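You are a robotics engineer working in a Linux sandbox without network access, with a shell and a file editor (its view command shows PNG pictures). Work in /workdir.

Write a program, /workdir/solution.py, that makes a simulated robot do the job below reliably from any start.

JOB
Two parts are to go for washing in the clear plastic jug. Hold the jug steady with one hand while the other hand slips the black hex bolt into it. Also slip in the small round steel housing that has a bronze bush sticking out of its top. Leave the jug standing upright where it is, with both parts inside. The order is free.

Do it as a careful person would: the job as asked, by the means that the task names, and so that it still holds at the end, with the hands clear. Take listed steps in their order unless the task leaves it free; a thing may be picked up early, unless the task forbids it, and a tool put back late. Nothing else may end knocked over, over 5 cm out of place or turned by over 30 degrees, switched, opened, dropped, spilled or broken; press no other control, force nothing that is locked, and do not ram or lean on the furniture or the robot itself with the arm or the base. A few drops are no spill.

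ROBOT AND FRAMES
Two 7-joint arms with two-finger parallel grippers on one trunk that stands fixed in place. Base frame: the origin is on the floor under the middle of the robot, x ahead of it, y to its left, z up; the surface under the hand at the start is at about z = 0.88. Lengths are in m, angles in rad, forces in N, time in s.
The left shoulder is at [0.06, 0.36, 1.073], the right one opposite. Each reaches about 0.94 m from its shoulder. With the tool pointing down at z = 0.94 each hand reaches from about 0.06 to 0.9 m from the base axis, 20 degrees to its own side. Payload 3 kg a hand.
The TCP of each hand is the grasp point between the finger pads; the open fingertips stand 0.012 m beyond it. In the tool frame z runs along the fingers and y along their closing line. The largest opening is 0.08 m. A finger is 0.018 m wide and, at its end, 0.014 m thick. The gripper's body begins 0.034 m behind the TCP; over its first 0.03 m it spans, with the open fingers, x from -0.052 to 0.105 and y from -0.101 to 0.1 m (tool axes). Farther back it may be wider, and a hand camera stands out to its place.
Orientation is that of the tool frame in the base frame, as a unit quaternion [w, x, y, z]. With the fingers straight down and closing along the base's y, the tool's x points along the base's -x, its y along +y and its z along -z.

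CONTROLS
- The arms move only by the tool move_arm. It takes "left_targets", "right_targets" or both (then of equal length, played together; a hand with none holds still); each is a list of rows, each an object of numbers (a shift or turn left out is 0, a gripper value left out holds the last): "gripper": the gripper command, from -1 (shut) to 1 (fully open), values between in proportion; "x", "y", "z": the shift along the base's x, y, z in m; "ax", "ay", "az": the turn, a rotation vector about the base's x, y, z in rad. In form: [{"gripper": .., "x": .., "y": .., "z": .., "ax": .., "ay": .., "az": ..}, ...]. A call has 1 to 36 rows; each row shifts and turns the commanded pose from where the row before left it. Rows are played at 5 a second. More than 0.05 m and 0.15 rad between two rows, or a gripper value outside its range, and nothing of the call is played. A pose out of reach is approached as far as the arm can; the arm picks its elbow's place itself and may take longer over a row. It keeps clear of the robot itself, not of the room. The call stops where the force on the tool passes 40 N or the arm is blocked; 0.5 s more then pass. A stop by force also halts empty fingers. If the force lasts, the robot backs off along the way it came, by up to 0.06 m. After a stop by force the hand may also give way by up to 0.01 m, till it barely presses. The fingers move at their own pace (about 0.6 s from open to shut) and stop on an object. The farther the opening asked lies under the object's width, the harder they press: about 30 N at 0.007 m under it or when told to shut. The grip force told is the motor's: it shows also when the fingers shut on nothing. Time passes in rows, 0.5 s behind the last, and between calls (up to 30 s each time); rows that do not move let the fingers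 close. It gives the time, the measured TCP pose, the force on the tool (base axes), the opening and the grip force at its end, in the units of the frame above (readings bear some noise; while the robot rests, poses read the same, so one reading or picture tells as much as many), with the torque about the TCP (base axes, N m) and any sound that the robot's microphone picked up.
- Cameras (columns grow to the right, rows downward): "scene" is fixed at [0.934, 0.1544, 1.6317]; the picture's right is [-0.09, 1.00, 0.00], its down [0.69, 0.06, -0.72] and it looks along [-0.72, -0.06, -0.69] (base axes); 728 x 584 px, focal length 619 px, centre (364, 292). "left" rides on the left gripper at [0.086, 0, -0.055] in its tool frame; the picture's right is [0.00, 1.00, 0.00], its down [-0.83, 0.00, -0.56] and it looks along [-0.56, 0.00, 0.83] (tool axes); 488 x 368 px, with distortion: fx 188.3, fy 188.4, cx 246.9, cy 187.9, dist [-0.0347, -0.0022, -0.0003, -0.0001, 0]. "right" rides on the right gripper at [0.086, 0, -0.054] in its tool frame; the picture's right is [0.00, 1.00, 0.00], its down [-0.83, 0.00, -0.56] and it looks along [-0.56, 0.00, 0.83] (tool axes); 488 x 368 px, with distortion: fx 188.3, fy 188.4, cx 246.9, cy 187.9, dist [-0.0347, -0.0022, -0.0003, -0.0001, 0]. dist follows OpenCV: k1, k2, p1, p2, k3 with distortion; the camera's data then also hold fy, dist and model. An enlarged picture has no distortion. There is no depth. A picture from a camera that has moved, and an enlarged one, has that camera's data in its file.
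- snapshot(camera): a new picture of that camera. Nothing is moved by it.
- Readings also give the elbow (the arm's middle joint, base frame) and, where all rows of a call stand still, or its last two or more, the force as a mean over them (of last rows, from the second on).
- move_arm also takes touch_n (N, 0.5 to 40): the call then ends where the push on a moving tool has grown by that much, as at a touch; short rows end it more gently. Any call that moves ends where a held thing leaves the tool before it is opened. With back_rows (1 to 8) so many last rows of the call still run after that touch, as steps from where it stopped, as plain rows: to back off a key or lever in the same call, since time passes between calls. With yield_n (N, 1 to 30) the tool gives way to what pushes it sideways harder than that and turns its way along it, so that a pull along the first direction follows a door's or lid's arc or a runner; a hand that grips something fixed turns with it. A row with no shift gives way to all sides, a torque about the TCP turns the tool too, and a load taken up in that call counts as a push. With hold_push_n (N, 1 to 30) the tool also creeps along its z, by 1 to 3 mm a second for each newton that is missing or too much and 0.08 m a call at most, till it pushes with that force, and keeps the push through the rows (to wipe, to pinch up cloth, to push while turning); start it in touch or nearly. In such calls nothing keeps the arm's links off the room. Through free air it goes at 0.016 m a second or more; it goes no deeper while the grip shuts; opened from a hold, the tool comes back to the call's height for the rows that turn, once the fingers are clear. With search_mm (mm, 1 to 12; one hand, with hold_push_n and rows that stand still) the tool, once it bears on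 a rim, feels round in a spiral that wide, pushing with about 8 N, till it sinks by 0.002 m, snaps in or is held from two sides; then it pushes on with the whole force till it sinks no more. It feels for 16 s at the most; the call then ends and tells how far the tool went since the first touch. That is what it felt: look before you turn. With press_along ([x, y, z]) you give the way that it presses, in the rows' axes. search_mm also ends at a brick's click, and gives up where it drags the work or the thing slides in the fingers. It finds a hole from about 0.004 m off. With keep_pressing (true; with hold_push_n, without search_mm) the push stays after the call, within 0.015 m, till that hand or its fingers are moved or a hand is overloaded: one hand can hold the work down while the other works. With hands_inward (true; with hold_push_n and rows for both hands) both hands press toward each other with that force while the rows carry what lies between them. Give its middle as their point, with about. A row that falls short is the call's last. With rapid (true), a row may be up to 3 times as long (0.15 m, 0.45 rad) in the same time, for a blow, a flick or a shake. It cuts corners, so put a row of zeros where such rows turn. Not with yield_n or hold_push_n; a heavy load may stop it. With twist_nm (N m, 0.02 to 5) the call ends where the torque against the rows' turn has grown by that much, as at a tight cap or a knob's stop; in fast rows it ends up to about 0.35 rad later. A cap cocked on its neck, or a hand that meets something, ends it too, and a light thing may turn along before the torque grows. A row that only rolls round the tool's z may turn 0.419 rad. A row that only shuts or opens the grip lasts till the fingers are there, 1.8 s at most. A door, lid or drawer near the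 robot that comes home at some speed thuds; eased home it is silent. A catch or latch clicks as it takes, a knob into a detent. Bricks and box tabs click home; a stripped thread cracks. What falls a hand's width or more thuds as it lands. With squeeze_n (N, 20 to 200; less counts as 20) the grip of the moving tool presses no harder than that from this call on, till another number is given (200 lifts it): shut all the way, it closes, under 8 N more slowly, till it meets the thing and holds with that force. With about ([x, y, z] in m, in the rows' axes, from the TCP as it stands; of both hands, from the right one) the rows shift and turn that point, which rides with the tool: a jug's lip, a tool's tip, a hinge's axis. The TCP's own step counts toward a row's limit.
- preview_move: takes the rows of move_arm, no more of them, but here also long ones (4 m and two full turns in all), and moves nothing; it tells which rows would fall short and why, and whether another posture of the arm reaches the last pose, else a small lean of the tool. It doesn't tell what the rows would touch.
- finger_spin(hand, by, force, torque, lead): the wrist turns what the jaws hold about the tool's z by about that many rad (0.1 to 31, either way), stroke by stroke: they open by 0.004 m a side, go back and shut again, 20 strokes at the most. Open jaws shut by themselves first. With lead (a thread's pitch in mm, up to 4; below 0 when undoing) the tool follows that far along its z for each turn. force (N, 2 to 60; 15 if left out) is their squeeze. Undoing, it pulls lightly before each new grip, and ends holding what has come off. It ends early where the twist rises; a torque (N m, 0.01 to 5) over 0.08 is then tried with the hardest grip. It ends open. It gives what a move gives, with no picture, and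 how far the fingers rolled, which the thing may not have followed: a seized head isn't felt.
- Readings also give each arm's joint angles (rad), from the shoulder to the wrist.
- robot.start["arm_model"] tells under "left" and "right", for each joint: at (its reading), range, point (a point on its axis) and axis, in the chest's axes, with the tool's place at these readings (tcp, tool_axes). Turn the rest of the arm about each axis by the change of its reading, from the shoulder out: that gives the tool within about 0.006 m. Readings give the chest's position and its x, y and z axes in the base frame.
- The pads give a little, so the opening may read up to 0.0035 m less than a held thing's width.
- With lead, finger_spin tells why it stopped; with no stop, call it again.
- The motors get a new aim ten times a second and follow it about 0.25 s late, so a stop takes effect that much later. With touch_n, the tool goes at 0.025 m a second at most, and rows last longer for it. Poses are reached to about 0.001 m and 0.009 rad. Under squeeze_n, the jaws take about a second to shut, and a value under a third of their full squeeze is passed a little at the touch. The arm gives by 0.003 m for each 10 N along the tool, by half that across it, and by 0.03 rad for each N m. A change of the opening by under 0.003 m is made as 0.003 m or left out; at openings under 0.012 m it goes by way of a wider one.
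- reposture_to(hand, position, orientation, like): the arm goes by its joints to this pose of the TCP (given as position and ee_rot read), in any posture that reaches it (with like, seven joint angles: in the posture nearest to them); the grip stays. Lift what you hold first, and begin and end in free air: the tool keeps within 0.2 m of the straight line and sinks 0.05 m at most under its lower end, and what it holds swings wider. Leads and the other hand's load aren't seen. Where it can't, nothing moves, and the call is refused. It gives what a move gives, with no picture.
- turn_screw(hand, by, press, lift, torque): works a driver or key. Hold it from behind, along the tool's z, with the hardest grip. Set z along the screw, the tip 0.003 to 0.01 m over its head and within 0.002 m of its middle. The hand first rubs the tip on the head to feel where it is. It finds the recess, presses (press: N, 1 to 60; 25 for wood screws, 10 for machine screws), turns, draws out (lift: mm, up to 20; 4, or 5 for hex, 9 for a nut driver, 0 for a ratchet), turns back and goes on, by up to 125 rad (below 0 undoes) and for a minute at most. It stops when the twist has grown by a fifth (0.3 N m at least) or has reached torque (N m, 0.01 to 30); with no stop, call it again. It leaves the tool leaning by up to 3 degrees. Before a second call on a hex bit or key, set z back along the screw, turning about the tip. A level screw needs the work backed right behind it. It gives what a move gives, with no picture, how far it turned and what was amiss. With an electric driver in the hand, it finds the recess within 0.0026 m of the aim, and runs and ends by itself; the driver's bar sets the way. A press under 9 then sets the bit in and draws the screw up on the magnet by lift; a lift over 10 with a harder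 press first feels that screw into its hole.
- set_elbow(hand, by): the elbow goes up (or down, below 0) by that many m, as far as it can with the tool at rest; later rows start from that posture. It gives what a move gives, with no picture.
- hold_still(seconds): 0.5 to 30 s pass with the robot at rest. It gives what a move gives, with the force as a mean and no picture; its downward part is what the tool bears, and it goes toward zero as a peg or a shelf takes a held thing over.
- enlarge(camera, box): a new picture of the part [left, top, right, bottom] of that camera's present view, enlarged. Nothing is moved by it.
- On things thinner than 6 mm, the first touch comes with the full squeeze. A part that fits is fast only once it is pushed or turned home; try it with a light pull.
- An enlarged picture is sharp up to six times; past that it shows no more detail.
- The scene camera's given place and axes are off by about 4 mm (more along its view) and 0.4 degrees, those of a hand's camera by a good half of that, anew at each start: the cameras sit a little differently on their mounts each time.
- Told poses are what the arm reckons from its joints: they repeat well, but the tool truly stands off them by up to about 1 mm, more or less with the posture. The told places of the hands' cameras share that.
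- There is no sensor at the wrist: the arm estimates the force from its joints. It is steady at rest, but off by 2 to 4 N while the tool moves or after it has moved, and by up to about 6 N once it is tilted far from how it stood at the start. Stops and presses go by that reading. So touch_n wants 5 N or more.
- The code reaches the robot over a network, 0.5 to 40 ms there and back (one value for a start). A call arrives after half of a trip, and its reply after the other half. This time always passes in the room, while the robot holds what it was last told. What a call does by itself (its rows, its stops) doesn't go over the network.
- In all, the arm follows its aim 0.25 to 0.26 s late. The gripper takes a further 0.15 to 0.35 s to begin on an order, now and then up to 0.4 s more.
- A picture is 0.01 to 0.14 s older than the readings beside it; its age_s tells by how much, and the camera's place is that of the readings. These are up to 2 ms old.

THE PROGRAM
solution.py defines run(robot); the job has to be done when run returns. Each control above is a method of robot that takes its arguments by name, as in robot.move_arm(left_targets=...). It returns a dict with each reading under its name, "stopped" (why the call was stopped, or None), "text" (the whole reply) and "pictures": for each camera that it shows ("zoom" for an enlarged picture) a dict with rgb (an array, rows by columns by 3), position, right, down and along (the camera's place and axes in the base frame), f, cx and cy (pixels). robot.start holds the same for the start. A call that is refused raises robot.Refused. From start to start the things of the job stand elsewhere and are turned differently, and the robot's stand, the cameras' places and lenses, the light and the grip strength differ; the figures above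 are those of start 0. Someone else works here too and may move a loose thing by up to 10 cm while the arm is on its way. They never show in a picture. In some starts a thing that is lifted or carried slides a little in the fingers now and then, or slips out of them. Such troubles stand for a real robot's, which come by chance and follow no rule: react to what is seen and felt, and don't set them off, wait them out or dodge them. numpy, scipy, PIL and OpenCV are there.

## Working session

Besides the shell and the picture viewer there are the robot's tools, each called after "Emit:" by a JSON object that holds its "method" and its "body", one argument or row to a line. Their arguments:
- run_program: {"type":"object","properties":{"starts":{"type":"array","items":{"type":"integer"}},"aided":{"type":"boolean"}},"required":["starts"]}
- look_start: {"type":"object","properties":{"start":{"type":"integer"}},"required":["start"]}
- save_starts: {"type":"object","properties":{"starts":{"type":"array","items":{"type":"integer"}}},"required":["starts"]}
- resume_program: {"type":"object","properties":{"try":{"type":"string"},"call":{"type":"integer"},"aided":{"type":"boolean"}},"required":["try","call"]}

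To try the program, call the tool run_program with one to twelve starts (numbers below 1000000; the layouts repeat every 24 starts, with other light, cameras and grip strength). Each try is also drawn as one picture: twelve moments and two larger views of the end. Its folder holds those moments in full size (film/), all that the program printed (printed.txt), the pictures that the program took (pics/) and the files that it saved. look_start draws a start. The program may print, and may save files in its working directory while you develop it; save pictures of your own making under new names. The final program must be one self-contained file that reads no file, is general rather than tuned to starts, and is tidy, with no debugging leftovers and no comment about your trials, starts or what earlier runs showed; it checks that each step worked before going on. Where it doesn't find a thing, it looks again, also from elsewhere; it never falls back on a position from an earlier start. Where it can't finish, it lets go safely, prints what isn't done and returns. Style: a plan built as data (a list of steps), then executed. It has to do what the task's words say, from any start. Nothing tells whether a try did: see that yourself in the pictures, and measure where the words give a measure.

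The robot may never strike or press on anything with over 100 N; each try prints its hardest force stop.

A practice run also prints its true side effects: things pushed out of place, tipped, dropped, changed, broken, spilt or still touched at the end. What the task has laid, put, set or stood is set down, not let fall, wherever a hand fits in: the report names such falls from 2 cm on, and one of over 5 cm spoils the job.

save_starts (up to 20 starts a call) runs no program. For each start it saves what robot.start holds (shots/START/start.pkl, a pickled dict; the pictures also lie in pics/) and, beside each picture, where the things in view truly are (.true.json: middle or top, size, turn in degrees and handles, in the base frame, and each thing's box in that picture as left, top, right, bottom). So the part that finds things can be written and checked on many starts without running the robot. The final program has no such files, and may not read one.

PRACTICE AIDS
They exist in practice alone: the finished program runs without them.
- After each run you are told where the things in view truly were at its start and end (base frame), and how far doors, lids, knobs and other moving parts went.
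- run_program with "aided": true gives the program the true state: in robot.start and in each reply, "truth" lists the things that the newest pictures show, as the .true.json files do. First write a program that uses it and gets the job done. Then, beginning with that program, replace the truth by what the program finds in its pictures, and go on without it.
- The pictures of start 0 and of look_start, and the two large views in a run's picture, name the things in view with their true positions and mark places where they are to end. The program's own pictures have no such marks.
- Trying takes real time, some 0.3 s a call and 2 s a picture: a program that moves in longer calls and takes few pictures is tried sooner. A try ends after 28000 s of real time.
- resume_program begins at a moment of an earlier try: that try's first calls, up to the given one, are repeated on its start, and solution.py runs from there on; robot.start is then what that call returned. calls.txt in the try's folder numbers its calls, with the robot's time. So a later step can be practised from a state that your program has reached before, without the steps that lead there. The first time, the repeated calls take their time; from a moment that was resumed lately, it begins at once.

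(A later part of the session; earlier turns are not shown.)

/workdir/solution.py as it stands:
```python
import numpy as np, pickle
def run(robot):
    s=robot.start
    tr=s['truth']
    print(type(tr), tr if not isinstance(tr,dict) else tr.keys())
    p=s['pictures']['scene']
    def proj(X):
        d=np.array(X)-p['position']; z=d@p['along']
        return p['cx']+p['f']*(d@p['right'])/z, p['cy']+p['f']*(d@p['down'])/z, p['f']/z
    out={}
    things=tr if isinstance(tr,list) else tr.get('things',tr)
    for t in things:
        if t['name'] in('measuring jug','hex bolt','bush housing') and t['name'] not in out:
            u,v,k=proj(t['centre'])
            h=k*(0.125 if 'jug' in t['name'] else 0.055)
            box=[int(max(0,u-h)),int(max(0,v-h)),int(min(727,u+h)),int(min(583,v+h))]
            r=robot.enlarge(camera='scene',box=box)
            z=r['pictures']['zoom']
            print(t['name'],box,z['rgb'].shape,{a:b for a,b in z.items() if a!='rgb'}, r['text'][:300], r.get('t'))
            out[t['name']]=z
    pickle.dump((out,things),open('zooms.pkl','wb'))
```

```bash
mkdir -p /workdir/src; cd /workdir; cat > src/kin.py <<'E'
import numpy as np
from scipy.spatial.transform import Rotation

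HANDS = ("left", "right")
UP = np.array([0.0, 0.0, 1.0])


def unit(v):
    v = np.asarray(v, float)
    return v / np.linalg.norm(v, axis=-1, keepdims=True)


def heading(angle):
    return np.array([np.cos(angle), np.sin(angle), 0.0])


def turn(axis, angle):
    return Rotation.from_rotvec(unit(axis) * angle).as_matrix()


def from_quat(q):
    return Rotation.from_quat([q[1], q[2], q[3], q[0]]).as_matrix()


def to_quat(R):
    x, y, z, w = Rotation.from_matrix(R).as_quat()
    return [float(w), float(x), float(y), float(z)]


def tool_frame(fingers, closing):
    z = unit(fingers)
    y = unit(closing - (closing @ z) * z)
    return np.column_stack([np.cross(y, z), y, z])


def hand_spheres():
    """Gripper body, camera and bracket as rows (x, y, z, radius) in the tool frame."""
    rows = []
    for y in np.linspace(-0.084, 0.084, 8):
        rows += [(0, y, -0.053, 0.021), (0, y, -0.08, 0.024)]
    for y in (-0.078, -0.04, 0.04, 0.078):
        rows.append((0, y, -0.103, 0.026))
    rows += [(-0.034, 0, -0.056, 0.026), (0.088, 0, -0.058, 0.024), (0.06, 0, -0.09, 0.02)]
    return np.array(rows, float)


class ArmModel:
    """Kinematics and a cover of spheres for one arm."""

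    def __init__(self, start, hand):
        m = start["arm_model"][hand]
        chest = np.array(start["chest position"], float)
        self.at = np.array(m["at"], float)
        self.low, self.high = np.array(m["range"], float).T
        self.point = np.array(m["point"], float) + chest
        self.axis = unit(m["axis"])
        self.tcp = np.array(m["tcp"], float) + chest
        self.rot = Rotation.from_matrix(np.array(m["tool_axes"], float).T).as_matrix()
        self.cross = np.array([np.cross(np.eye(3), a) for a in self.axis])
        self._cover(hand)

    def _cover(self, hand):
        p, a = self.point, self.axis
        upper, fore, tool = unit(p[2] - p[1]), a[4] * np.sign(a[4] @ (p[4] - p[3])), self.rot[:, 2]
        side = np.cross(fore, p[6] - p[5] - tool * (tool @ (p[6] - p[5])))
        wrist_axis = a[5]
        reach = unit(p[6] - p[5] - tool * (tool @ (p[6] - p[5])))
        knuckle = p[5] + 0.088 * reach
        lug = unit(-self.rot[:, 0] * 0.0 + self.rot[:, 1] * (1 if hand == "left" else -1))
        items = [(0, p[0] - UP * d, 0.07) for d in (0.12, 0.2, 0.28)]
        items += [(1, p[1] + a[1] * d, 0.062) for d in (-0.07, 0, 0.07)]
        items += [(2, p[1] + upper * d, 0.062) for d in (0.1, 0.16, 0.22, 0.28)]
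        items += [(3, p[3] + a[3] * d, 0.06) for d in (-0.055, 0, 0.055)]
        items += [(4, p[4] - fore * d, 0.06) for d in (0.32, 0.27, 0.22)]
        items += [(4, p[4] - fore * d + wrist_axis * s, r) for d, s, r in
                  ((0.17, 0.04, 0.045), (0.12, 0.075, 0.035), (0.07, 0.085, 0.038), (0, 0.08, 0.052), (0, 0.04, 0.052))]
        items += [(5, p[5] - wrist_axis * 0.008, 0.052), (5, p[5] + 0.045 * reach, 0.05)]
        items += [(5, knuckle + tool * d, 0.048) for d in (-0.036, 0, 0.035)]
        items += [(6, knuckle + tool * 0.075, 0.047), (6, knuckle + tool * 0.082 + lug * 0.06, 0.032)]
        items += [(6, self.tcp + self.rot @ s[:3], s[3]) for s in hand_spheres()]
        self.link = np.array([i[0] for i in items])
        self.centre = np.array([i[1] for i in items])
        self.radius = np.array([i[2] for i in items])

    def links(self, q):
        """Rigid motion (R, t) of each link from the model's posture; q has shape (n, 7)."""
        d = q - self.at
        R = np.broadcast_to(np.eye(3), (len(q), 3, 3))
        t = np.zeros((len(q), 3))
        Rs, ts = [], []
        for i in range(7):
            K = self.cross[i]
            J = np.eye(3) + np.sin(d[:, i])[:, None, None] * K + (1 - np.cos(d[:, i]))[:, None, None] * (K @ K)
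            t = t + (R @ (self.point[i] - J @ self.point[i])[:, :, None])[:, :, 0]
            R = R @ J
            Rs.append(R)
            ts.append(t)
        return np.stack(Rs, 1), np.stack(ts, 1)

    def pose(self, q):
        R, t = self.links(np.atleast_2d(q))
        return R[:, 6] @ self.tcp + t[:, 6], R[:, 6] @ self.rot

    def spheres(self, q):
        R, t = self.links(np.atleast_2d(q))
        return np.einsum("nsij,sj->nsi", R[:, self.link], self.centre) + t[:, self.link]
E
cat > /tmp/ov.py <<'E'
import sys,pickle,cv2,numpy as np
sys.path.insert(0,'/workdir/src')
from kin import *
ims=[]
for s in (6,10,15,9):
    st=pickle.load(open(f'/workdir/shots/{s}/start.pkl','rb'))
    p=st['pictures']['scene']; im=p['rgb'][:,:,::-1].copy()
    for h in HANDS:
        m=ArmModel(st,h); q=np.array(st[h+'_joint angles'])
        print(m.pose(q)[0],st[h+'_position'])
        for c,r in zip(m.spheres(q)[0],m.radius):
            d=c-p['position']; z=d@p['along']
            if z>0.05: cv2.circle(im,(int(p['cx']+p['f']*(d@p['right'])/z),int(p['cy']+p['f']*(d@p['down'])/z)),int(p['f']*r/z),(0,0,255),1)
    ims.append(im)
cv2.imwrite('/tmp/o.png',np.vstack([np.hstack(ims[:2]),np.hstack(ims[2:])]))
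E
python3 /tmp/ov.py
```

```text
[[0.51399622 0.20297223 1.34225692]] [0.5138, 0.2026, 1.3425]
[[ 0.50495922 -0.28217193  1.31322271]] [0.505, -0.2825, 1.3136]
[[0.46822638 0.12801389 1.28524308]] [0.4681, 0.1279, 1.2847]
[[ 0.55912125 -0.39118263  1.24446455]] [0.559, -0.391, 1.2448]
[[0.47819049 0.23882903 1.3069019 ]] [0.478, 0.2389, 1.3073]
[[ 0.45031111 -0.18213316  1.29954973]] [0.45, -0.181, 1.3]
[[0.57146377 0.27495591 1.30245956]] [0.5716, 0.275, 1.303]
[[ 0.535694   -0.15502576  1.25486022]] [0.5357, -0.1549, 1.2547]
```

View /tmp/o.png

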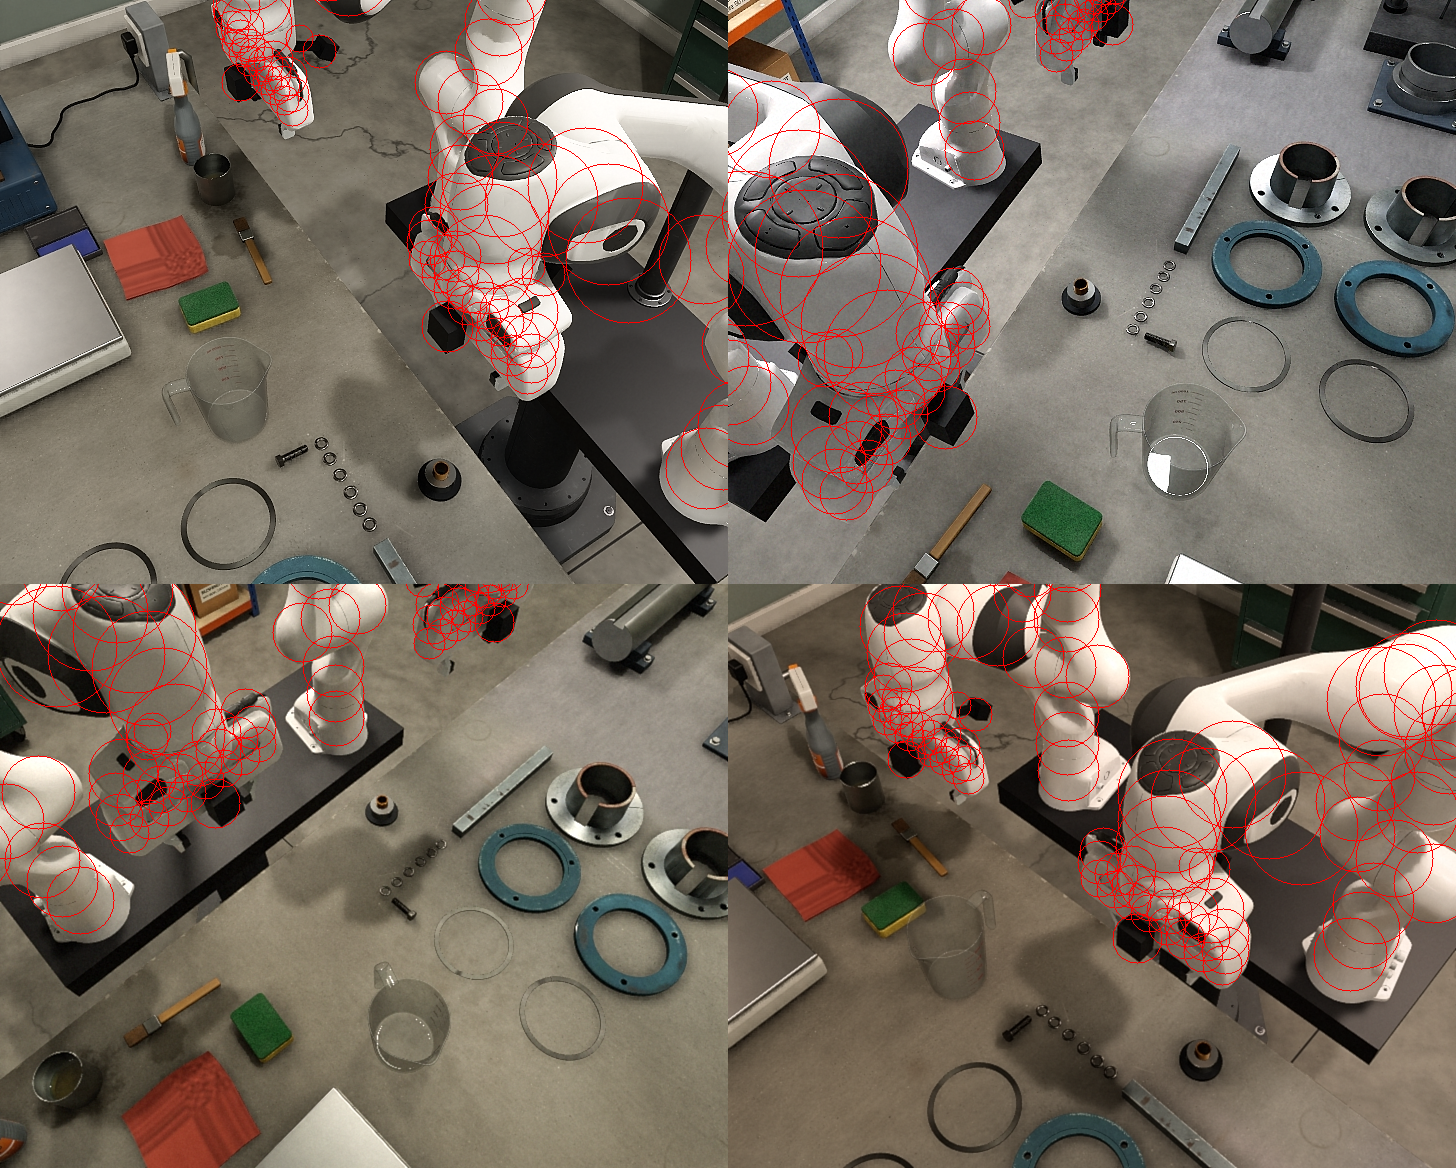

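```bash
cd /workdir; sed -i 's/wrist_axis = a\[5\]/wrist_axis = -a[5]/; /side = np.cross(fore/d' src/kin.py; cat >> src/kin.py <<'E'

    def solve(self, pos, rot, seed, rounds=40, pull=0.0):
        """Damped least squares for many poses at once; gives joint angles and which poses were met."""
        pos, rot = np.atleast_2d(pos), np.reshape(rot, (-1, 3, 3))
        q = np.array(np.broadcast_to(seed, (len(pos), 7)), float)
        low, high = self.low + 0.08, self.high - 0.08
        low[3] = 0.5
        middle, span = (low + high) / 2, high - low
        for k in range(rounds + 1):
            R, t = self.links(q)
            p = R[:, 6] @ self.tcp + t[:, 6]
            twist = Rotation.from_matrix(rot @ np.swapaxes(R[:, 6] @ self.rot, 1, 2)).as_rotvec()
            error = np.concatenate([pos - p, 0.3 * twist], 1)
            if k == rounds:
                return q, np.linalg.norm(error, axis=1) < 0.001
            axes = np.einsum("nkij,kj->nki", R, self.axis)
            points = np.einsum("nkij,kj->nki", R, self.point) + t
            Jt = np.concatenate([np.cross(axes, p[:, None] - points), 0.3 * axes], 2)
            bias = pull * ((middle - q) / span) ** 3 * (k < rounds - 8)
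            free = np.ones_like(q)
            for _ in range(2):
                Jf = Jt * free[:, :, None]
                J = np.swapaxes(Jf, 1, 2)
                rest = error - (J @ bias[:, :, None])[:, :, 0]
                step = (Jf @ np.linalg.solve(J @ Jf + 4e-4 * np.eye(6), rest[:, :, None]))[:, :, 0] + bias * free
                free = free * ~(((q <= low) & (step < 0)) | ((q >= high) & (step > 0)))
            q = np.clip(q + step * np.minimum(1, 0.45 / (np.abs(step).max(1, keepdims=True) + 1e-9)), low, high)
E
cat > src/explib.py <<'E'
import time, pickle
class Ex:
    def __init__(s, robot):
        s.r=robot; s.st=dict(robot.start); s.m={h:ArmModel(robot.start,h) for h in HANDS}
        s.truth={}; s.upd(robot.start)
    def upd(s,r):
        for k,v in r.items(): s.st[k]=v
        for t in r.get('truth',[]) or []: s.truth[t['name']]=t
        return r
    def pose(s,h): return np.array(s.st[h+'_position']), from_quat(s.st[h+'_ee_rot'])
    def q(s,h): return np.array(s.st[h+'_joint angles'])
    def jug(s):
        t=s.truth['measuring jug']; a=np.radians(t['yaw']); c=np.array(t['centre'])-0.015*heading(a); c[2]=0.88
        return c,a
    def line(s,h,p,R=None,step=0.04,grip=None,tag='',**kw):
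        p0,R0=s.pose(h); R=R0 if R is None else R
        d=np.array(p)-p0; w=Rotation.from_matrix(R@R0.T).as_rotvec()
        n=int(max(1,np.ceil(np.linalg.norm(d)/step),np.ceil(np.linalg.norm(w)/0.13)))
        row=dict(zip(('x','y','z','ax','ay','az'),map(float,np.r_[d,w]/n)))
        if grip is not None: row['gripper']=grip
        for k in range(0,n,36):
            r=s.upd(s.r.move_arm(**{h+'_targets':[dict(row) for _ in range(min(36,n-k))]},**kw))
            if r['stopped']: break
        s.rep(h,tag,p,R,r); return r
    def rep(s,h,tag,p,R,r):
        p1,R1=s.pose(h)
        print(tag,h,'t',s.st['t'],'err',np.round(1000*(p1-p),1),round(np.degrees(np.linalg.norm(Rotation.from_matrix(R@R1.T).as_rotvec())),1),'F',s.st[h+'_force'],'w',s.st[h+'_gripper_width'],s.st[h+'_grip_force'],'q',s.q(h),'stop',r['stopped'],r.get('sound',''))
    def grip(s,h,w,tag='',**kw):
        r=s.upd(s.r.move_arm(**{h+'_targets':[{'gripper':float(np.clip(w/0.04-1,-1,1))},{},{}]},**kw))
        print(tag,'grip',h,'t',s.st['t'],'w',s.st[h+'_gripper_width'],s.st[h+'_grip_force'],'F',s.st[h+'_force'],r['stopped'],r.get('sound','')); return r
    def ik(s,h,p,R):
        m=s.m[h]; rng=np.random.default_rng(0); q0=s.q(h)
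        seeds=np.clip(q0+rng.normal(size=(60,7))*0.8,m.low+0.1,m.high-0.1); seeds[0]=q0
        q,ok=m.solve(np.tile(p,(60,1)),np.tile(R,(60,1,1)),seeds,60,2.0)
        cost=np.linalg.norm(q-q0,axis=1)+100*~ok+100*((m.spheres(q)[:,6:,2]-m.radius[6:]).min(1)<0.89)
        return q[cost.argmin()],cost.min()
    def go(s,h,p,R,tag='',like=None):
        q,c=s.ik(h,p,R) if like is None else (like,0)
        print('  plan q',np.round(q,2),round(c,2))
        r=s.upd(s.r.reposture_to(hand=h,position=[float(v) for v in p],orientation=to_quat(R),like=[float(v) for v in q]))
        s.rep(h,tag,p,R,r); return r
    def see(s,cam='scene'):
        r=s.upd(s.r.snapshot(camera=cam)); j=s.truth['measuring jug']; print('   jug',j['centre'],j['yaw'],j['tilt']); return r
    def zoom(s,X,half,cam='scene'):
        p=s.r.start['pictures']['scene']; d=np.array(X)-p['position']; z=d@p['along']
        u,v,k=p['cx']+p['f']*(d@p['right'])/z, p['cy']+p['f']*(d@p['down'])/z, p['f']/z*half
        r=s.upd(s.r.enlarge(camera=cam,box=[int(max(0,u-k)),int(max(0,v-k)),int(min(727,u+k)),int(min(583,v+k))]))
        j=s.truth['measuring jug']; print('   jug',j['centre'],j['yaw'],j['tilt']); return r
E
cat > e1.py <<'E'
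def run(robot):
    x=Ex(robot); h='right'
    c,a=x.jug()
    def frame(az,th):
        f=-(heading(az)*np.sin(th)+UP*np.cos(th)); 
        R=tool_frame(f,heading(az+np.pi/2))
        if R[2,0]>0: R=R@np.diag([-1,-1,1])
        return R
    for k,(al,th) in enumerate([(0,50),(30,50),(55,50),(80,60)]):
        c,a=x.jug()
        R=frame(a+np.radians(al),np.radians(th))
        p=c+heading(a)*0.0955+UP*0.095
        pre=p-R[:,2]*0.06
        if k==0: r=x.go(h,pre,R,'pre'); print(r['text'], r.keys())
        else: r=x.line(h,pre,R,tag='pre')
        x.grip(h,0.045)
        r=x.line(h,p,R,tag='in',touch_n=6)
        if k==0: print(r['text'],r.keys(), r['pictures'].keys())
        x.grip(h,0.0,tag=f'al {al}',squeeze_n=20)
        x.zoom(p,0.13)
        x.grip(h,0.045)
        x.line(h,pre,R,tag='out')
        x.see()
E
cat src/kin.py src/explib.py e1.py > solution.py
```

```text
(no output)
```

Emit:
{"method": "run_program", "body": {
  "starts": [7],
  "aided": true
}}

```text
start 7: the program ran to its end; ended at 45 s after 32 calls; force stops 0; side effects: none; picture: runs/004_start7/film.png
truly, at the start (base frame, m): measuring jug middle [0.73, -0.115, 0.952], turned 180.0 degrees; hex bolt middle [0.612, 0.052, 0.888], turned 89.0 degrees; bush housing middle [0.418, 0.128, 0.895], turned -45.0 degrees; lock washer middle [0.567, 0.212, 0.883], turned 147.0 degrees; scouring sponge middle [0.6, -0.275, 0.896]; lock washer middle [0.567, 0.184, 0.883], turned 178.0 degrees; long shaft key middle [0.574, 0.398, 0.893], turned 89.0 degrees; lock washer middle [0.564, 0.153, 0.883], turned -142.0 degrees; back-up plate middle [0.722, 0.289, 0.887], turned 90.0 degrees; left bronze bush middle [0.418, 0.128, 0.913], slid to 0.0 (shut 0.0, open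 0.016); lock washer middle [0.564, 0.119, 0.883], turned 75.0 degrees; lock washer middle [0.564, 0.087, 0.883], turned 22.0 degrees; oil brush middle [0.47, -0.362, 0.884], turned -98.0 degrees
truly, at the end (base frame, m): measuring jug middle [0.738, -0.099, 0.952], turned 172.0 degrees; hex bolt middle [0.612, 0.052, 0.888], turned 89.0 degrees; bush housing middle [0.418, 0.128, 0.895], turned -45.0 degrees; scouring sponge middle [0.6, -0.275, 0.896]; lock washer middle [0.562, 0.058, 0.883], turned -35.0 degrees; lock washer middle [0.564, 0.087, 0.883], turned 22.0 degrees; retaining ring middle [0.746, 0.096, 0.881], turned 90.0 degrees; lock washer middle [0.564, 0.119, 0.883], turned 75.0 degrees; lock washer middle [0.564, 0.153, 0.883], turned -142.0 degrees; lock washer middle [0.567, 0.184, 0.883], turned 178.0 degrees; oil brush middle [0.47, -0.362, 0.884], turned -98.0 degrees; left bronze bush middle [0.418, 0.128, 0.913], slid to 0.0 (shut 0.0, open 0.016); lock washer middle [0.567, 0.212, 0.883], turned 147.0 degrees; red shop rag middle [0.632, -0.447, 0.883], its own corners [[0.705, -0.536, 0.883], [0.72, -0.379, 0.883], [0.564, -0.361, 0.886], [0.548, -0.517, 0.883]], 100% lying open; retaining ring middle [0.939, 0.096, 0.881], turned 90.0 degrees; check scale middle [0.913, -0.38, 0.914], turned 90.0 degrees
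truly, parts that move: left bronze bush slides from 0 (shut) to 16 (open) mm: 0 at the start, 0 to 0 on the way, 0 at the end
ce', 'right_joint angles', 'right_elbow', "right joints allow a turn about the tool's z of", 'chest position', 'chest axes', 'truth', 'pictures']) dict_keys([])
al 0 grip right t 10.2 w 0.0218 19.2 F [-1.7, 0.7, 1.7] None 
   jug [0.73, -0.115, 0.952] -180.0 0
 grip right t 11.8 w 0.0449 0.1 F [-1.7, 0.7, 1.9] None 
out right t 12.8 err [-0.5 -0.7  0.2] 0.5 F [-1.9, 0.9, 0.7] w 0.0449 0.1 q [ 0.365  0.073  0.021  2.274 -1.7    0.3    1.955] stop None 
   jug [0.73, -0.115, 0.952] -180.0 0
pre right t 14.8 err [ 0.4 -0.   0.3] 0.3 F [-1.2, 0.5, -0.1] w 0.0449 0.0 q [-0.763  0.333  1.026  2.112 -2.386 -0.042  1.986] stop None 
 grip right t 15.9 w 0.0449 0.1 F [-1.2, 1.0, -0.5] None 
in right t 18.8 err [-0.4  0.2 -0.2] 0.3 F [-1.4, 0.4, 0.3] w 0.0449 0.1 q [-0.67   0.576  0.977  2.037 -2.201  0.108  1.66 ] stop None 
al 30 grip right t 20.9 w 0.0207 17.9 F [-1.4, 1.1, 0.2] None 
   jug [0.73, -0.115, 0.953] 180.0 0
 grip right t 22.4 w 0.0449 0.1 F [-1.5, 0.4, 0.0] None 
out right t 23.3 err [-0.5  0.3 -0.4] 0.1 F [-0.4, 1.2, 0.1] w 0.0449 0.0 q [-0.953  0.443  1.213  2.187 -2.164  0.061  1.663] stop None 
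   jug [0.73, -0.115, 0.952] 180.0 0
pre right t 24.6 err [0.3 0.8 0. ] 0.2 F [-0.1, 1.5, -0.5] w 0.0449 0.0 q [-0.595  0.51   0.742  1.908 -2.236 -0.456  1.412] stop None 
 grip right t 25.7 w 0.0449 0.1 F [0.1, 1.7, 0.5] None 
in right t 28.7 err [-0.1 -0.3  0.5] 0.3 F [-1.1, 0.3, 0.6] w 0.0449 0.2 q [-0.419  0.635  0.639  1.787 -2.241 -0.401  1.428] stop None 
al 55 grip right t 31.0 w 0.0146 18.9 F [-1.7, 2.2, 2.4] None 
   jug [0.731, -0.122, 0.956] 174.0 5
 grip right t 32.7 w 0.0445 0.2 F [-0.9, 0.2, -0.3] None 
out right t 33.8 err [-0.4  0.8 -0.7] 0.3 F [0.2, 1.5, -0.3] w 0.0445 0.0 q [-0.609  0.515  0.757  1.913 -2.238 -0.449  1.414] stop None 
   jug [0.734, -0.117, 0.952] 173.0 0
pre right t 35.2 err [-3.8  1.1  0.8] 3.7 F [-0.9, 0.1, -0.1] w 0.0445 0.1 q [-0.766  0.942  1.107  1.649 -2.852 -0.569  1.639] stop None 
 grip right t 36.3 w 0.0445 0.2 F [-0.6, 0.0, 0.0] None 
in right t 39.4 err [-1.6  1.2 -0.1] 0.4 F [-1.5, -0.6, -0.3] w 0.0445 0.1 q [-0.59   1.051  1.031  1.501 -2.843 -0.576  1.588] stop None 
al 80 grip right t 42.0 w 0.0088 19.3 F [-1.1, -1.2, -0.3] None 
   jug [0.738, -0.099, 0.952] 172.0 0
 grip right t 43.9 w 0.0445 0.1 F [-1.0, -1.1, 0.6] None 
out right t 44.6 err [ 13.8  50.7 -30. ] 0.4 F [-1.0, -1.2, 0.6] w 0.0445 0.1 q [-0.592  1.051  1.031  1.503 -2.841 -0.574  1.583] stop None 
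   jug [0.738, -0.099, 0.952] 172.0 0
```

```bash
cd /workdir; head -c 3500 runs/004_start7/printed.txt; tail -5 runs/004_start7/calls.txt | cut -c1-300; cat > mont.py <<'E'
import sys,glob
from PIL import Image
def mont(fs,cols,w,out='/tmp/z.png'):
    ims=[Image.open(f).convert('RGB') for f in fs]; h=int(w*0.8)
    M=Image.new('RGB',(w*cols,h*((len(ims)+cols-1)//cols)))
    for i,im in enumerate(ims):
        im.thumbnail((w,h)) if im.width>=w else None
        if im.width<w and im.height<h:
            k=min(w/im.width,h/im.height); im=im.resize((int(im.width*k),int(im.height*k)),Image.BICUBIC)
        M.paste(im,((i%cols)*w,(i//cols)*h))
    M.save(out)
if __name__=='__main__': mont(sys.argv[3:],int(sys.argv[1]),int(sys.argv[2]))
E
python3 mont.py 2 600 runs/004_start7/pics/*zoom.png
```

```text
  plan q [ 0.39  0.08 -0.    2.27 -1.7   0.29  1.96] 2.79
pre right t 3.3 err [-0.1  0.5  0. ] 0.4 F [-0.8, 0.3, 1.5] w 0.0799 0.0 q [ 0.37   0.075  0.012  2.269 -1.719  0.291  1.976] stop None 
t: 3.3
left_position: [0.5712, 0.2705, 1.2786]
left_ee_rot: [0.0, 0.0, 1.0, -0.001]
left_force: [-0.4, 0.4, -1.0]
left_wrist_torque: [0.03, -0.12, 0.05]
left_gripper_width: 0.0799
left_grip_force: 0.1
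left_joint angles: [0.072, -0.106, 0.094, 1.658, 0.01, 1.588, 0.166]
left_elbow: [0.107, 0.349, 1.396]
right_position: [0.6034, -0.1145, 1.0136]
right_ee_rot: [0.424, -0.002, 0.906, 0.002]
right_force: [-0.8, 0.3, 1.5]
right_wrist_torque: [0.19, 0.01, 0.13]
right_gripper_width: 0.0799
right_grip_force: 0.0
right_joint angles: [0.37, 0.075, 0.012, 2.269, -1.719, 0.291, 1.976]
right_elbow: [0.159, -0.321, 1.382]
chest position: [0.0, 0.0001, 1.073]
chest axes: [[1.0, 0.0, 0.0], [0.0, 1.0, -0.0002], [0.0, 0.0002, 1.0]] dict_keys(['stopped', 'text', 't', 'left_position', 'left_ee_rot', 'left_force', 'left_wrist_torque', 'left_gripper_width', 'left_grip_force', 'left_joint angles', 'left_elbow', 'right_position', 'right_ee_rot', 'right_force', 'right_wrist_torque', 'right_gripper_width', 'right_grip_force', 'right_joint angles', 'right_elbow', 'chest position', 'chest axes', 'truth', 'pictures'])
 grip right t 5.0 w 0.0449 0.0 F [-1.7, 0.4, 1.2] None 
in right t 7.9 err [ 0.2 -0.1 -0.1] 0.3 F [-1.6, 0.6, 1.7] w 0.0449 0.0 q [ 0.347  0.258  0.003  2.112 -1.81   0.276  2.053] stop None 
t: 7.9
left_position: [0.5711, 0.2703, 1.2786]
left_ee_rot: [0.0, 0.0, 1.0, -0.001]
left_force: [-0.7, 0.2, -0.9]
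left_wrist_torque: [0.04, -0.11, 0.07]
left_gripper_width: 0.0799
left_grip_force: 0.0
left_joint angles: [0.072, -0.106, 0.094, 1.658, 0.01, 1.588, 0.166]
left_elbow: [0.107, 0.349, 1.396]
right_position: [0.6497, -0.1151, 0.9749]
right_ee_rot: [0.421, 0.002, 0.907, 0.0]
right_force: [-1.6, 0.6, 1.7]
right_wrist_torque: [-0.02, -0.05, 0.14]
right_gripper_width: 0.0449
right_grip_force: 0.0
right_joint angles: [0.347, 0.258, 0.003, 2.112, -1.81, 0.276, 2.053]
right_elbow: [0.211, -0.3049, 1.357]
right joints allow a turn about the tool's z of: [0.0, -5.76]
chest position: [0.0, -0.0001, 1.073]
chest axes: [[1.0, 0.0, 0.0], [0.0, 1.0, 0.0], [0.0, 0.0, 1.0]] dict_keys(['stopped', 'text', 't', 'left_position', 'left_ee_rot', 'left_force', 'left_wrist_torque', 'left_gripper_width', 'left_grip_force', 'left_joint angles', 'left_elbow', 'right_position', 'right_ee_rot', 'right_force', 'right_wrist_torque', 'right_gripper_width', 'right_grip_force', 'right_joint angles', 'right_elbow', "right joints allow a turn about the tool's z of", 'chest position', 'chest axes', 'truth', 'pictures']) dict_keys([])
al 0 grip right t 10.2 w 0.0218 19.2 F [-1.7, 0.7, 1.7] None 
   jug [0.73, -0.115, 0.952] -180.0 0
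 grip right t 11.8 w 0.0449 0.1 F [-1.7, 0.7, 1.9] None 
out right t 12.8 err [-0.5 -0.7  0.2] 0.5 F [-1.9, 0.9, 0.7] w 0.0449 0.1 q [ 0.365  0.073  0.021  2.274 -1.7    0.3    1.955] stop None 
   jug [0.73, -0.115, 0.952] -180.0 0
pre right t 14.8 err [ 0.4 -0.   0.3] 0.3 F [-1.2, 0.5, -0.1] w 0.0449 0.0 q [-0.763  0.333  1.026  2.112 -2.386 -0.042  1.986] stop None 
 grip right t 15.9 w 0.0449 0.1 F [-1.2, 1.0, -0.5] None 
in right t 18.8 err [-0.4  0.2 -0.2] 0.3 F [-1.4, 0.4, 0.3] w 0.0449 0.1 q [-0.67   0.576  0.977  2.037 -2.201  0.108  1.66 ] stop None 
al 30 grip right t 20.9 w 0.0207 17.9 F [-1.4, 1.1, 0.2] None 
   jug [0.73, -0.115, 0.953] 180.0 0
 grip right t28 42.0 s move_arm
29 42.0 s enlarge
30 43.9 s move_arm
31 44.6 s move_arm
32 44.6 s snapshot
```

View /tmp/z.png

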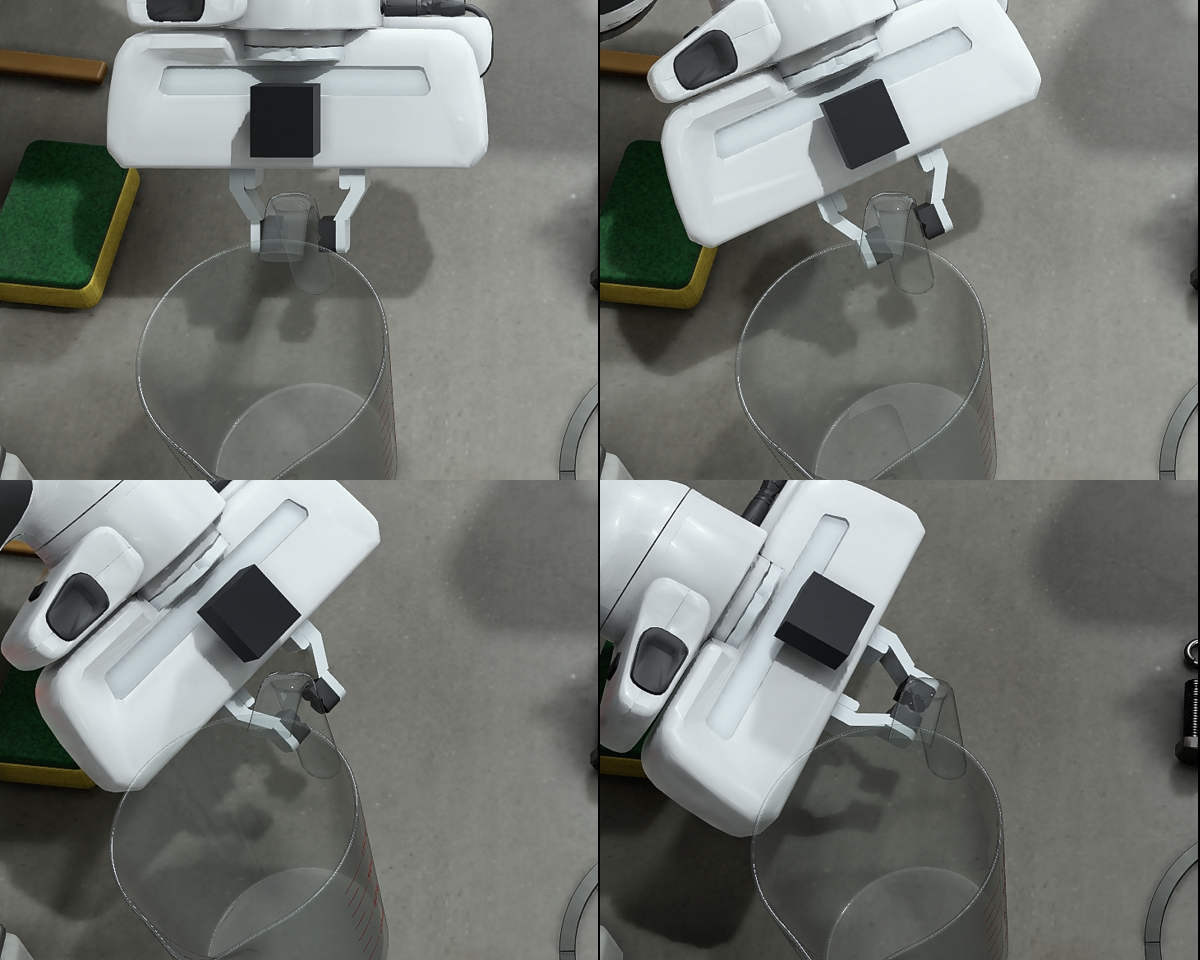

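```bash
cd /workdir; cat > e2.py <<'E'
def run(robot):
    x=Ex(robot); h='right'; g='left'
    c,a=x.jug()
    def frame(az,th):
        f=-(heading(az)*np.sin(th)+UP*np.cos(th)); 
        R=tool_frame(f,heading(az+np.pi/2))
        if R[2,0]>0: R=R@np.diag([-1,-1,1])
        return R
    R=frame(a+np.radians(20),np.radians(60))
    p=c+heading(a)*0.0955+UP*0.095
    pre=p-R[:,2]*0.06
    x.go(h,pre,R,'pre'); x.grip(h,0.045); x.line(h,p,R,tag='in'); x.grip(h,0,squeeze_n=20)
    D=tool_frame(-UP,heading(np.pi/2))
    for name in ('bush housing','hex bolt'):
        t=x.truth[name]; P=np.array(t['centre'])
        if name=='bush housing': P[2]=0.9235
        else: P[2]=0.8935; P[0]+=0.002
        x.grip(g,0.05)
        x.line(g,P+UP*0.08,D,tag='over'); x.see('left')
        x.line(g,P,D,tag='down'); x.grip(g,0,squeeze_n=200); x.zoom(P,0.07)
        x.line(g,[P[0],P[1],1.12],D,tag='lift'); x.see('left'); print(x.truth[name])
        Q=c+UP*0.24
        Ri=tool_frame(-UP+0.15*heading(a),heading(a+np.pi/2+np.pi))
        if Ri[:,0]@heading(a)>0 and False: Ri=Ri@np.diag([-1,-1,1])
        print(Ri)
        x.line(g,Q,Ri,tag='overjug'); x.see('left')
        Q=c+UP*0.122
        x.line(g,Q,Ri,tag='lower',touch_n=6); x.zoom(c+UP*0.1,0.2)
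        r=x.grip(g,0.04); print(r['text'][-300:])
        x.line(g,c+UP*0.26,Ri,tag='up'); x.see('left'); x.zoom(c+UP*0.05,0.12); print(x.truth[name])
    x.grip(h,0.045); x.line(h,pre,R); x.line(h,pre+UP*0.15,R)
    x.zoom(c+UP*0.05,0.12)
E
cat src/kin.py src/explib.py e2.py > solution.py
```

```text
(no output)
```

Emit:
{"method": "run_program", "body": {
  "starts": [7],
  "aided": true
}}

```text
start 7: the program ran to its end; ended at 40 s after 40 calls; force stops 0; side effects: none; picture: runs/005_start7/film.png
truly, at the start (base frame, m): measuring jug middle [0.73, -0.115, 0.952], turned 180.0 degrees; hex bolt middle [0.612, 0.052, 0.888], turned 89.0 degrees; bush housing middle [0.418, 0.128, 0.895], turned -45.0 degrees; lock washer middle [0.567, 0.212, 0.883], turned 147.0 degrees; scouring sponge middle [0.6, -0.275, 0.896]; lock washer middle [0.567, 0.184, 0.883], turned 178.0 degrees; long shaft key middle [0.574, 0.398, 0.893], turned 89.0 degrees; lock washer middle [0.564, 0.153, 0.883], turned -142.0 degrees; back-up plate middle [0.722, 0.289, 0.887], turned 90.0 degrees; left bronze bush middle [0.418, 0.128, 0.913], slid to 0.0 (shut 0.0, open 0.016); lock washer middle [0.564, 0.119, 0.883], turned 75.0 degrees; lock washer middle [0.564, 0.087, 0.883], turned 22.0 degrees; oil brush middle [0.47, -0.362, 0.884], turned -98.0 degrees
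truly, at the end (base frame, m): measuring jug middle [0.712, -0.106, 0.952], turned 152.0 degrees; hex bolt middle [0.6, -0.08, 0.888], turned -33.0 degrees; bush housing middle [0.515, 0.218, 0.895], turned -65.0 degrees; retaining ring middle [0.746, 0.096, 0.881], turned 90.0 degrees; lock washer middle [0.562, 0.058, 0.883], turned -35.0 degrees; lock washer middle [0.564, 0.087, 0.883], turned 22.0 degrees; scouring sponge middle [0.6, -0.275, 0.896]; lock washer middle [0.564, 0.119, 0.883], turned 75.0 degrees; lock washer middle [0.564, 0.153, 0.883], turned -142.0 degrees; lock washer middle [0.567, 0.184, 0.883], turned 178.0 degrees; lock washer middle [0.567, 0.212, 0.883], turned 147.0 degrees; retaining ring middle [0.939, 0.096, 0.881], turned 90.0 degrees; left bronze bush middle [0.515, 0.218, 0.913], slid to 0.0 (shut 0.0, open 0.016); oil brush middle [0.47, -0.362, 0.884], turned -98.0 degrees; back-up plate middle [0.722, 0.289, 0.887], turned 90.0 degrees; red shop rag middle [0.632, -0.447, 0.883], its own corners [[0.705, -0.536, 0.883], [0.72, -0.379, 0.883], [0.564, -0.361, 0.886], [0.548, -0.517, 0.883]], 100% lying open
truly, parts that move: left bronze bush slides from 0 (shut) to 16 (open) mm: 0 at the start, 0 to 0 on the way, 0 at the end
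tre': [0.515, 0.218, 0.895], 'size': [0.068, 0.068, 0.03], 'yaw': -65.0, 'tilt': 0, 'foot_top_z': [0.88, 0.91]}
 grip left t 25.1 w 0.0496 0.2 F [-1.8, 1.1, -1.3] None 
over left t 26.9 err [-0.2  0.1  0.5] 0.4 F [-0.1, -1.3, -1.9] w 0.0496 0.1 q [ 0.23   0.367  0.3    1.85  -0.127  0.941  0.585] stop None 
   jug [0.716, -0.118, 0.952] 158.0 0
down left t 28.1 err [ 0.2  0.1 -0.5] 0.6 F [0.3, 0.1, -1.1] w 0.0496 0.1 q [ 0.227  0.499  0.3    1.88  -0.202  0.801  0.635] stop None 
 grip left t 30.0 w 0.0112 32.2 F [-0.6, -0.1, -1.5] None 
   jug [0.716, -0.118, 0.952] 158.0 0
lift left t 31.7 err [ 0.  -0.3  0.3] 0.4 F [-0.9, -0.8, -1.0] w 0.0112 31.7 q [ 0.206  0.25   0.34   1.628 -0.087  1.281  0.557] stop None 
   jug [0.716, -0.118, 0.952] 158.0 0
{'name': 'hex bolt', 'centre': [0.612, 0.053, 1.116], 'size': [0.022, 0.019, 0.052], 'yaw': 90.0, 'tilt': 86, 'foot_top_z': [1.104, 1.127]}
[[-9.88936353e-01  3.02119467e-16 -1.48340453e-01]
 [ 3.02774435e-16  1.00000000e+00  1.81664661e-17]
 [ 1.48340453e-01 -2.69482181e-17 -9.88936353e-01]]
overjug left t 33.4 err [-58.5  73.5  -0.3] 3.9 F [-0.6, 0.4, -2.0] w 0.0112 31.9 q [ 0.454  0.915  0.305  0.546 -0.195  1.765  0.62 ] stop None 
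   jug [0.716, -0.118, 0.952] 158.0 0
lower left t 34.1 err [-57.2  72.7 114.8] 3.9 F [-0.6, 0.6, -0.8] w 0.0112 31.5 q [ 0.475  0.946  0.272  0.492 -0.176  1.785  0.611] stop None 
   jug [0.716, -0.118, 0.952] 158.0 0
 grip left t 35.8 w 0.0401 0.0 F [-0.7, 0.7, -0.4] None 
p_force: 18.4
right_joint angles: [-1.005, 1.203, 1.443, 2.236, -2.485, 0.777, 1.496]
right_elbow: [0.2889, -0.568, 1.177]
left joints allow a turn about the tool's z of: [4.189, -1.396]
chest position: [0.0, -0.0001, 1.073]
chest axes: [[1.0, 0.0, 0.0], [0.0, 1.0, 0.0], [0.0, 0.0, 1.0]]
heard: thud
up left t 36.5 err [-57.3  72.8 -23.1] 3.9 F [-0.5, 0.1, -0.3] w 0.0401 0.0 q [ 0.48   0.96   0.267  0.468 -0.175  1.796  0.609] stop None 
   jug [0.716, -0.118, 0.952] 158.0 0
   jug [0.716, -0.118, 0.952] 158.0 0
{'name': 'hex bolt', 'centre': [0.6, -0.08, 0.888], 'size': [0.022, 0.019, 0.052], 'yaw': -33.0, 'tilt': 86, 'foot_top_z': [0.872, 0.904]}
 grip right t 38.1 w 0.0445 0.0 F [-0.8, 1.1, -1.2] None 
 right t 39.1 err [-0.5 -0.1  0.1] 0.5 F [-1.6, 1.7, 0.4] w 0.0445 0.1 q [-1.173  1.148  1.557  2.412 -2.442  0.784  1.517] stop None 
 right t 40.4 err [ 0.  -0.5  1.2] 0.5 F [-1.4, 0.3, 0.7] w 0.0445 0.0 q [-1.29   1.04   1.88   2.342 -1.957  0.775  1.239] stop None 
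   jug [0.712, -0.106, 0.952] 152.0 0
```

```bash
cd /workdir; head -c 2600 runs/005_start7/printed.txt
```

```text
  plan q [-1.17  1.15  1.56  2.41 -2.43  0.79  1.5 ] 3.78
pre right t 4.1 err [ 0.  -0.1 -0.1] 0.2 F [-1.5, 0.4, -0.1] w 0.0799 0.0 q [-1.171  1.152  1.559  2.41  -2.433  0.791  1.503] stop None 
 grip right t 5.6 w 0.0449 0.0 F [-1.5, 0.3, -0.3] None 
in right t 6.5 err [0.3 0.3 0. ] 0.2 F [-0.5, 0.0, 1.3] w 0.0449 0.0 q [-1.005  1.206  1.442  2.232 -2.494  0.768  1.492] stop None 
 grip right t 9.4 w 0.0 18.6 F [-0.7, 1.2, 0.7] None 
 grip left t 11.1 w 0.05 0.1 F [-1.8, -0.8, -1.3] None 
over left t 13.4 err [0.3 0.2 0.3] 0.2 F [-0.5, 0.0, -2.1] w 0.05 0.0 q [ 0.241 -0.288  0.333  2.555  0.122  0.864  0.483] stop None 
   jug [0.716, -0.105, 0.952] 151.0 0
down left t 14.7 err [-0.6 -0.1  0.1] 0.5 F [-1.0, -0.7, -0.3] w 0.05 0.0 q [ 0.225 -0.113  0.36   2.628  0.068  0.62   0.518] stop None 
 grip left t 16.2 w 0.0238 32.2 F [-0.2, -0.7, -0.1] None 
   jug [0.716, -0.105, 0.952] 151.0 0
lift left t 17.8 err [0.1 0.6 0. ] 0.1 F [-1.2, -1.2, -6.6] w 0.0238 31.7 q [ 0.243 -0.422  0.295  2.36   0.129  1.192  0.463] stop None 
   jug [0.716, -0.105, 0.952] 151.0 0
{'name': 'bush housing', 'centre': [0.418, 0.128, 1.091], 'size': [0.068, 0.068, 0.03], 'yaw': -45.0, 'tilt': 0, 'foot_top_z': [1.076, 1.106]}
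[[-9.88936353e-01  3.02119467e-16 -1.48340453e-01]
 [ 3.02774435e-16  1.00000000e+00  1.81664661e-17]
 [ 1.48340453e-01 -2.69482181e-17 -9.88936353e-01]]
overjug left t 20.5 err [-76.3  56.5  -0.5] 2.2 F [-1.7, 0.3, -5.9] w 0.0238 32.1 q [ 0.487  0.932  0.311  0.511 -0.185  1.806  0.651] stop None 
   jug [0.716, -0.105, 0.952] 151.0 0
lower left t 21.3 err [-75.   56.2 115.1] 2.2 F [-1.5, 0.6, -6.2] w 0.0238 32.4 q [ 0.489  0.927  0.295  0.529 -0.171  1.794  0.649] stop None 
   jug [0.716, -0.105, 0.952] 151.0 0
 grip left t 22.8 w 0.0398 0.0 F [-1.5, 1.0, -1.3] None 
_force: 18.6
right_joint angles: [-1.007, 1.203, 1.445, 2.238, -2.485, 0.777, 1.496]
right_elbow: [0.2892, -0.569, 1.1769]
left joints allow a turn about the tool's z of: [4.363, -1.396]
chest position: [0.0, -0.0001, 1.073]
chest axes: [[1.0, 0.0, 0.0], [0.0, 1.0, 0.0], [0.0, 0.0, 1.0]]
heard: thud
up left t 23.5 err [-75.8  56.  -23.5] 2.1 F [-1.6, 1.1, -1.3] w 0.0398 0.0 q [ 0.483  0.915  0.297  0.552 -0.169  1.784  0.651] stop None 
   jug [0.716, -0.118, 0.952] 158.0 0
   jug [0.716, -0.118, 0.952] 158.0 0
{'name': 'bush housing', 'centre': [0.515, 0.218, 0.895], 'size': [0.068, 0.068, 0.03], 'yaw': -65.0, 'tilt': 0, 'foot_top_z': [0.88, 0.91]}
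 grip left t 25.1 w 0.0496 0.2 F [-1.8, 1.1, -1.3] None 
over left t 26.9 err [-0.2  0.1  0.5] 0.4 F [-0.1, -1.3, -1.9] w 0.0496 0.1 q [ 0.23  
```

View /workdir/runs/005_start7/film.png

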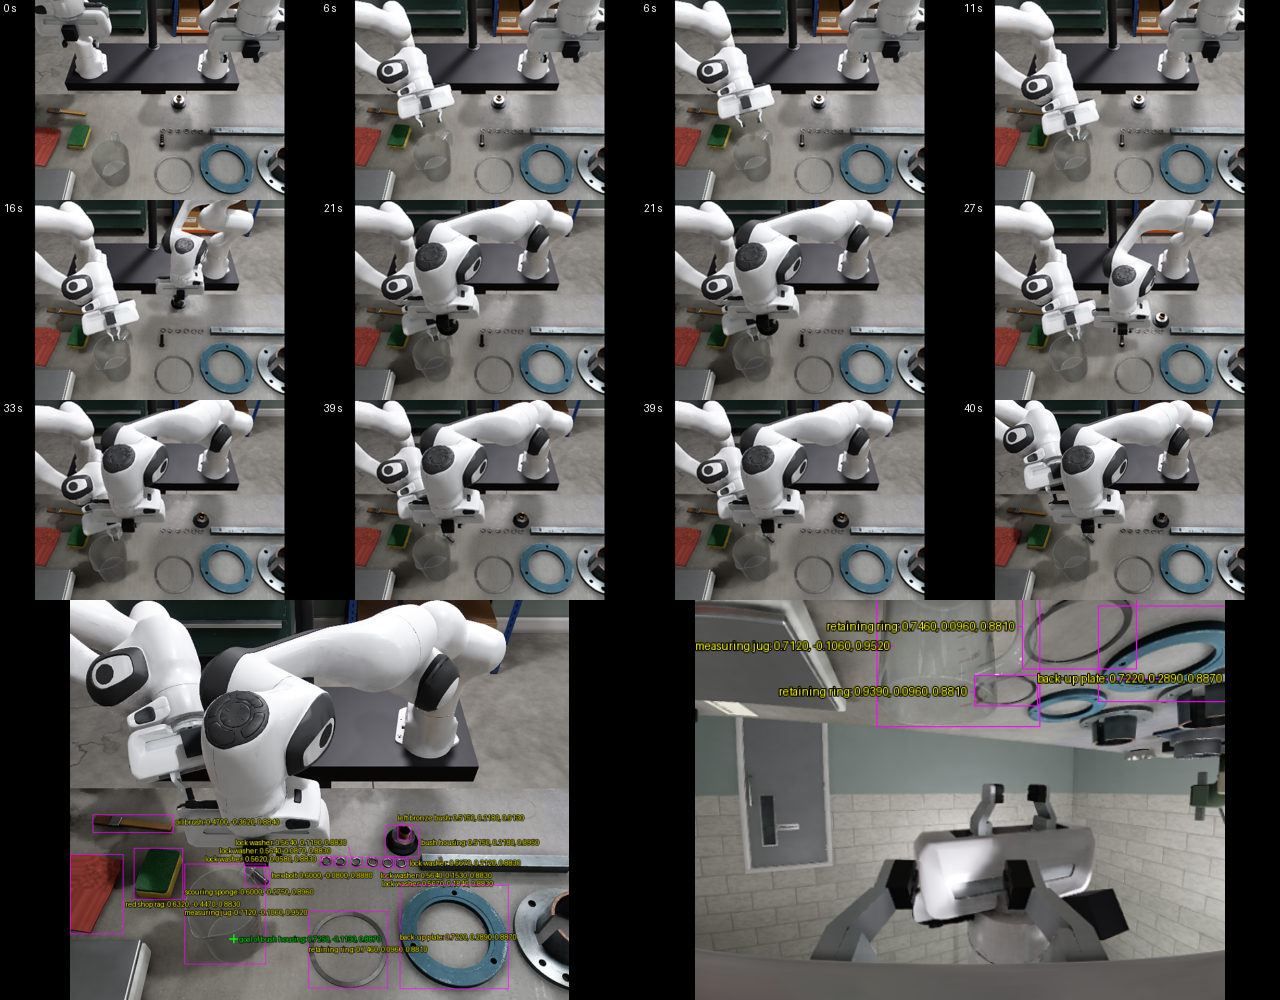

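```bash
cd /workdir; ls runs/005_start7/film; head -8 runs/005_start7/calls.txt; python3 - <<'E'
from PIL import Image
import glob
fs=sorted(glob.glob('/workdir/runs/005_start7/film/*'))[:4]
M=Image.new('RGB',(1400,400))
for i,f in enumerate(fs):
    im=Image.open(f); w,h=im.size
    M.paste(im.crop((int(w*.12),int(h*.45),int(w*.12+w*.385),h)).resize((350,400),Image.BICUBIC),(i*350,0))
M.save('/tmp/z.png')
E
```

```text
00_0s.png
01_6s.png
02_6s.png
03_11s.png
04_16s.png
05_21s.png
06_21s.png
07_27s.png
08_33s.png
09_39s.png
10_39s.png
11_40s.png
1 4.1 s reposture_to
2 5.6 s move_arm
3 6.5 s move_arm
4 9.4 s move_arm
5 11.1 s move_arm
6 13.4 s move_arm
7 13.4 s snapshot
8 14.7 s move_arm
```

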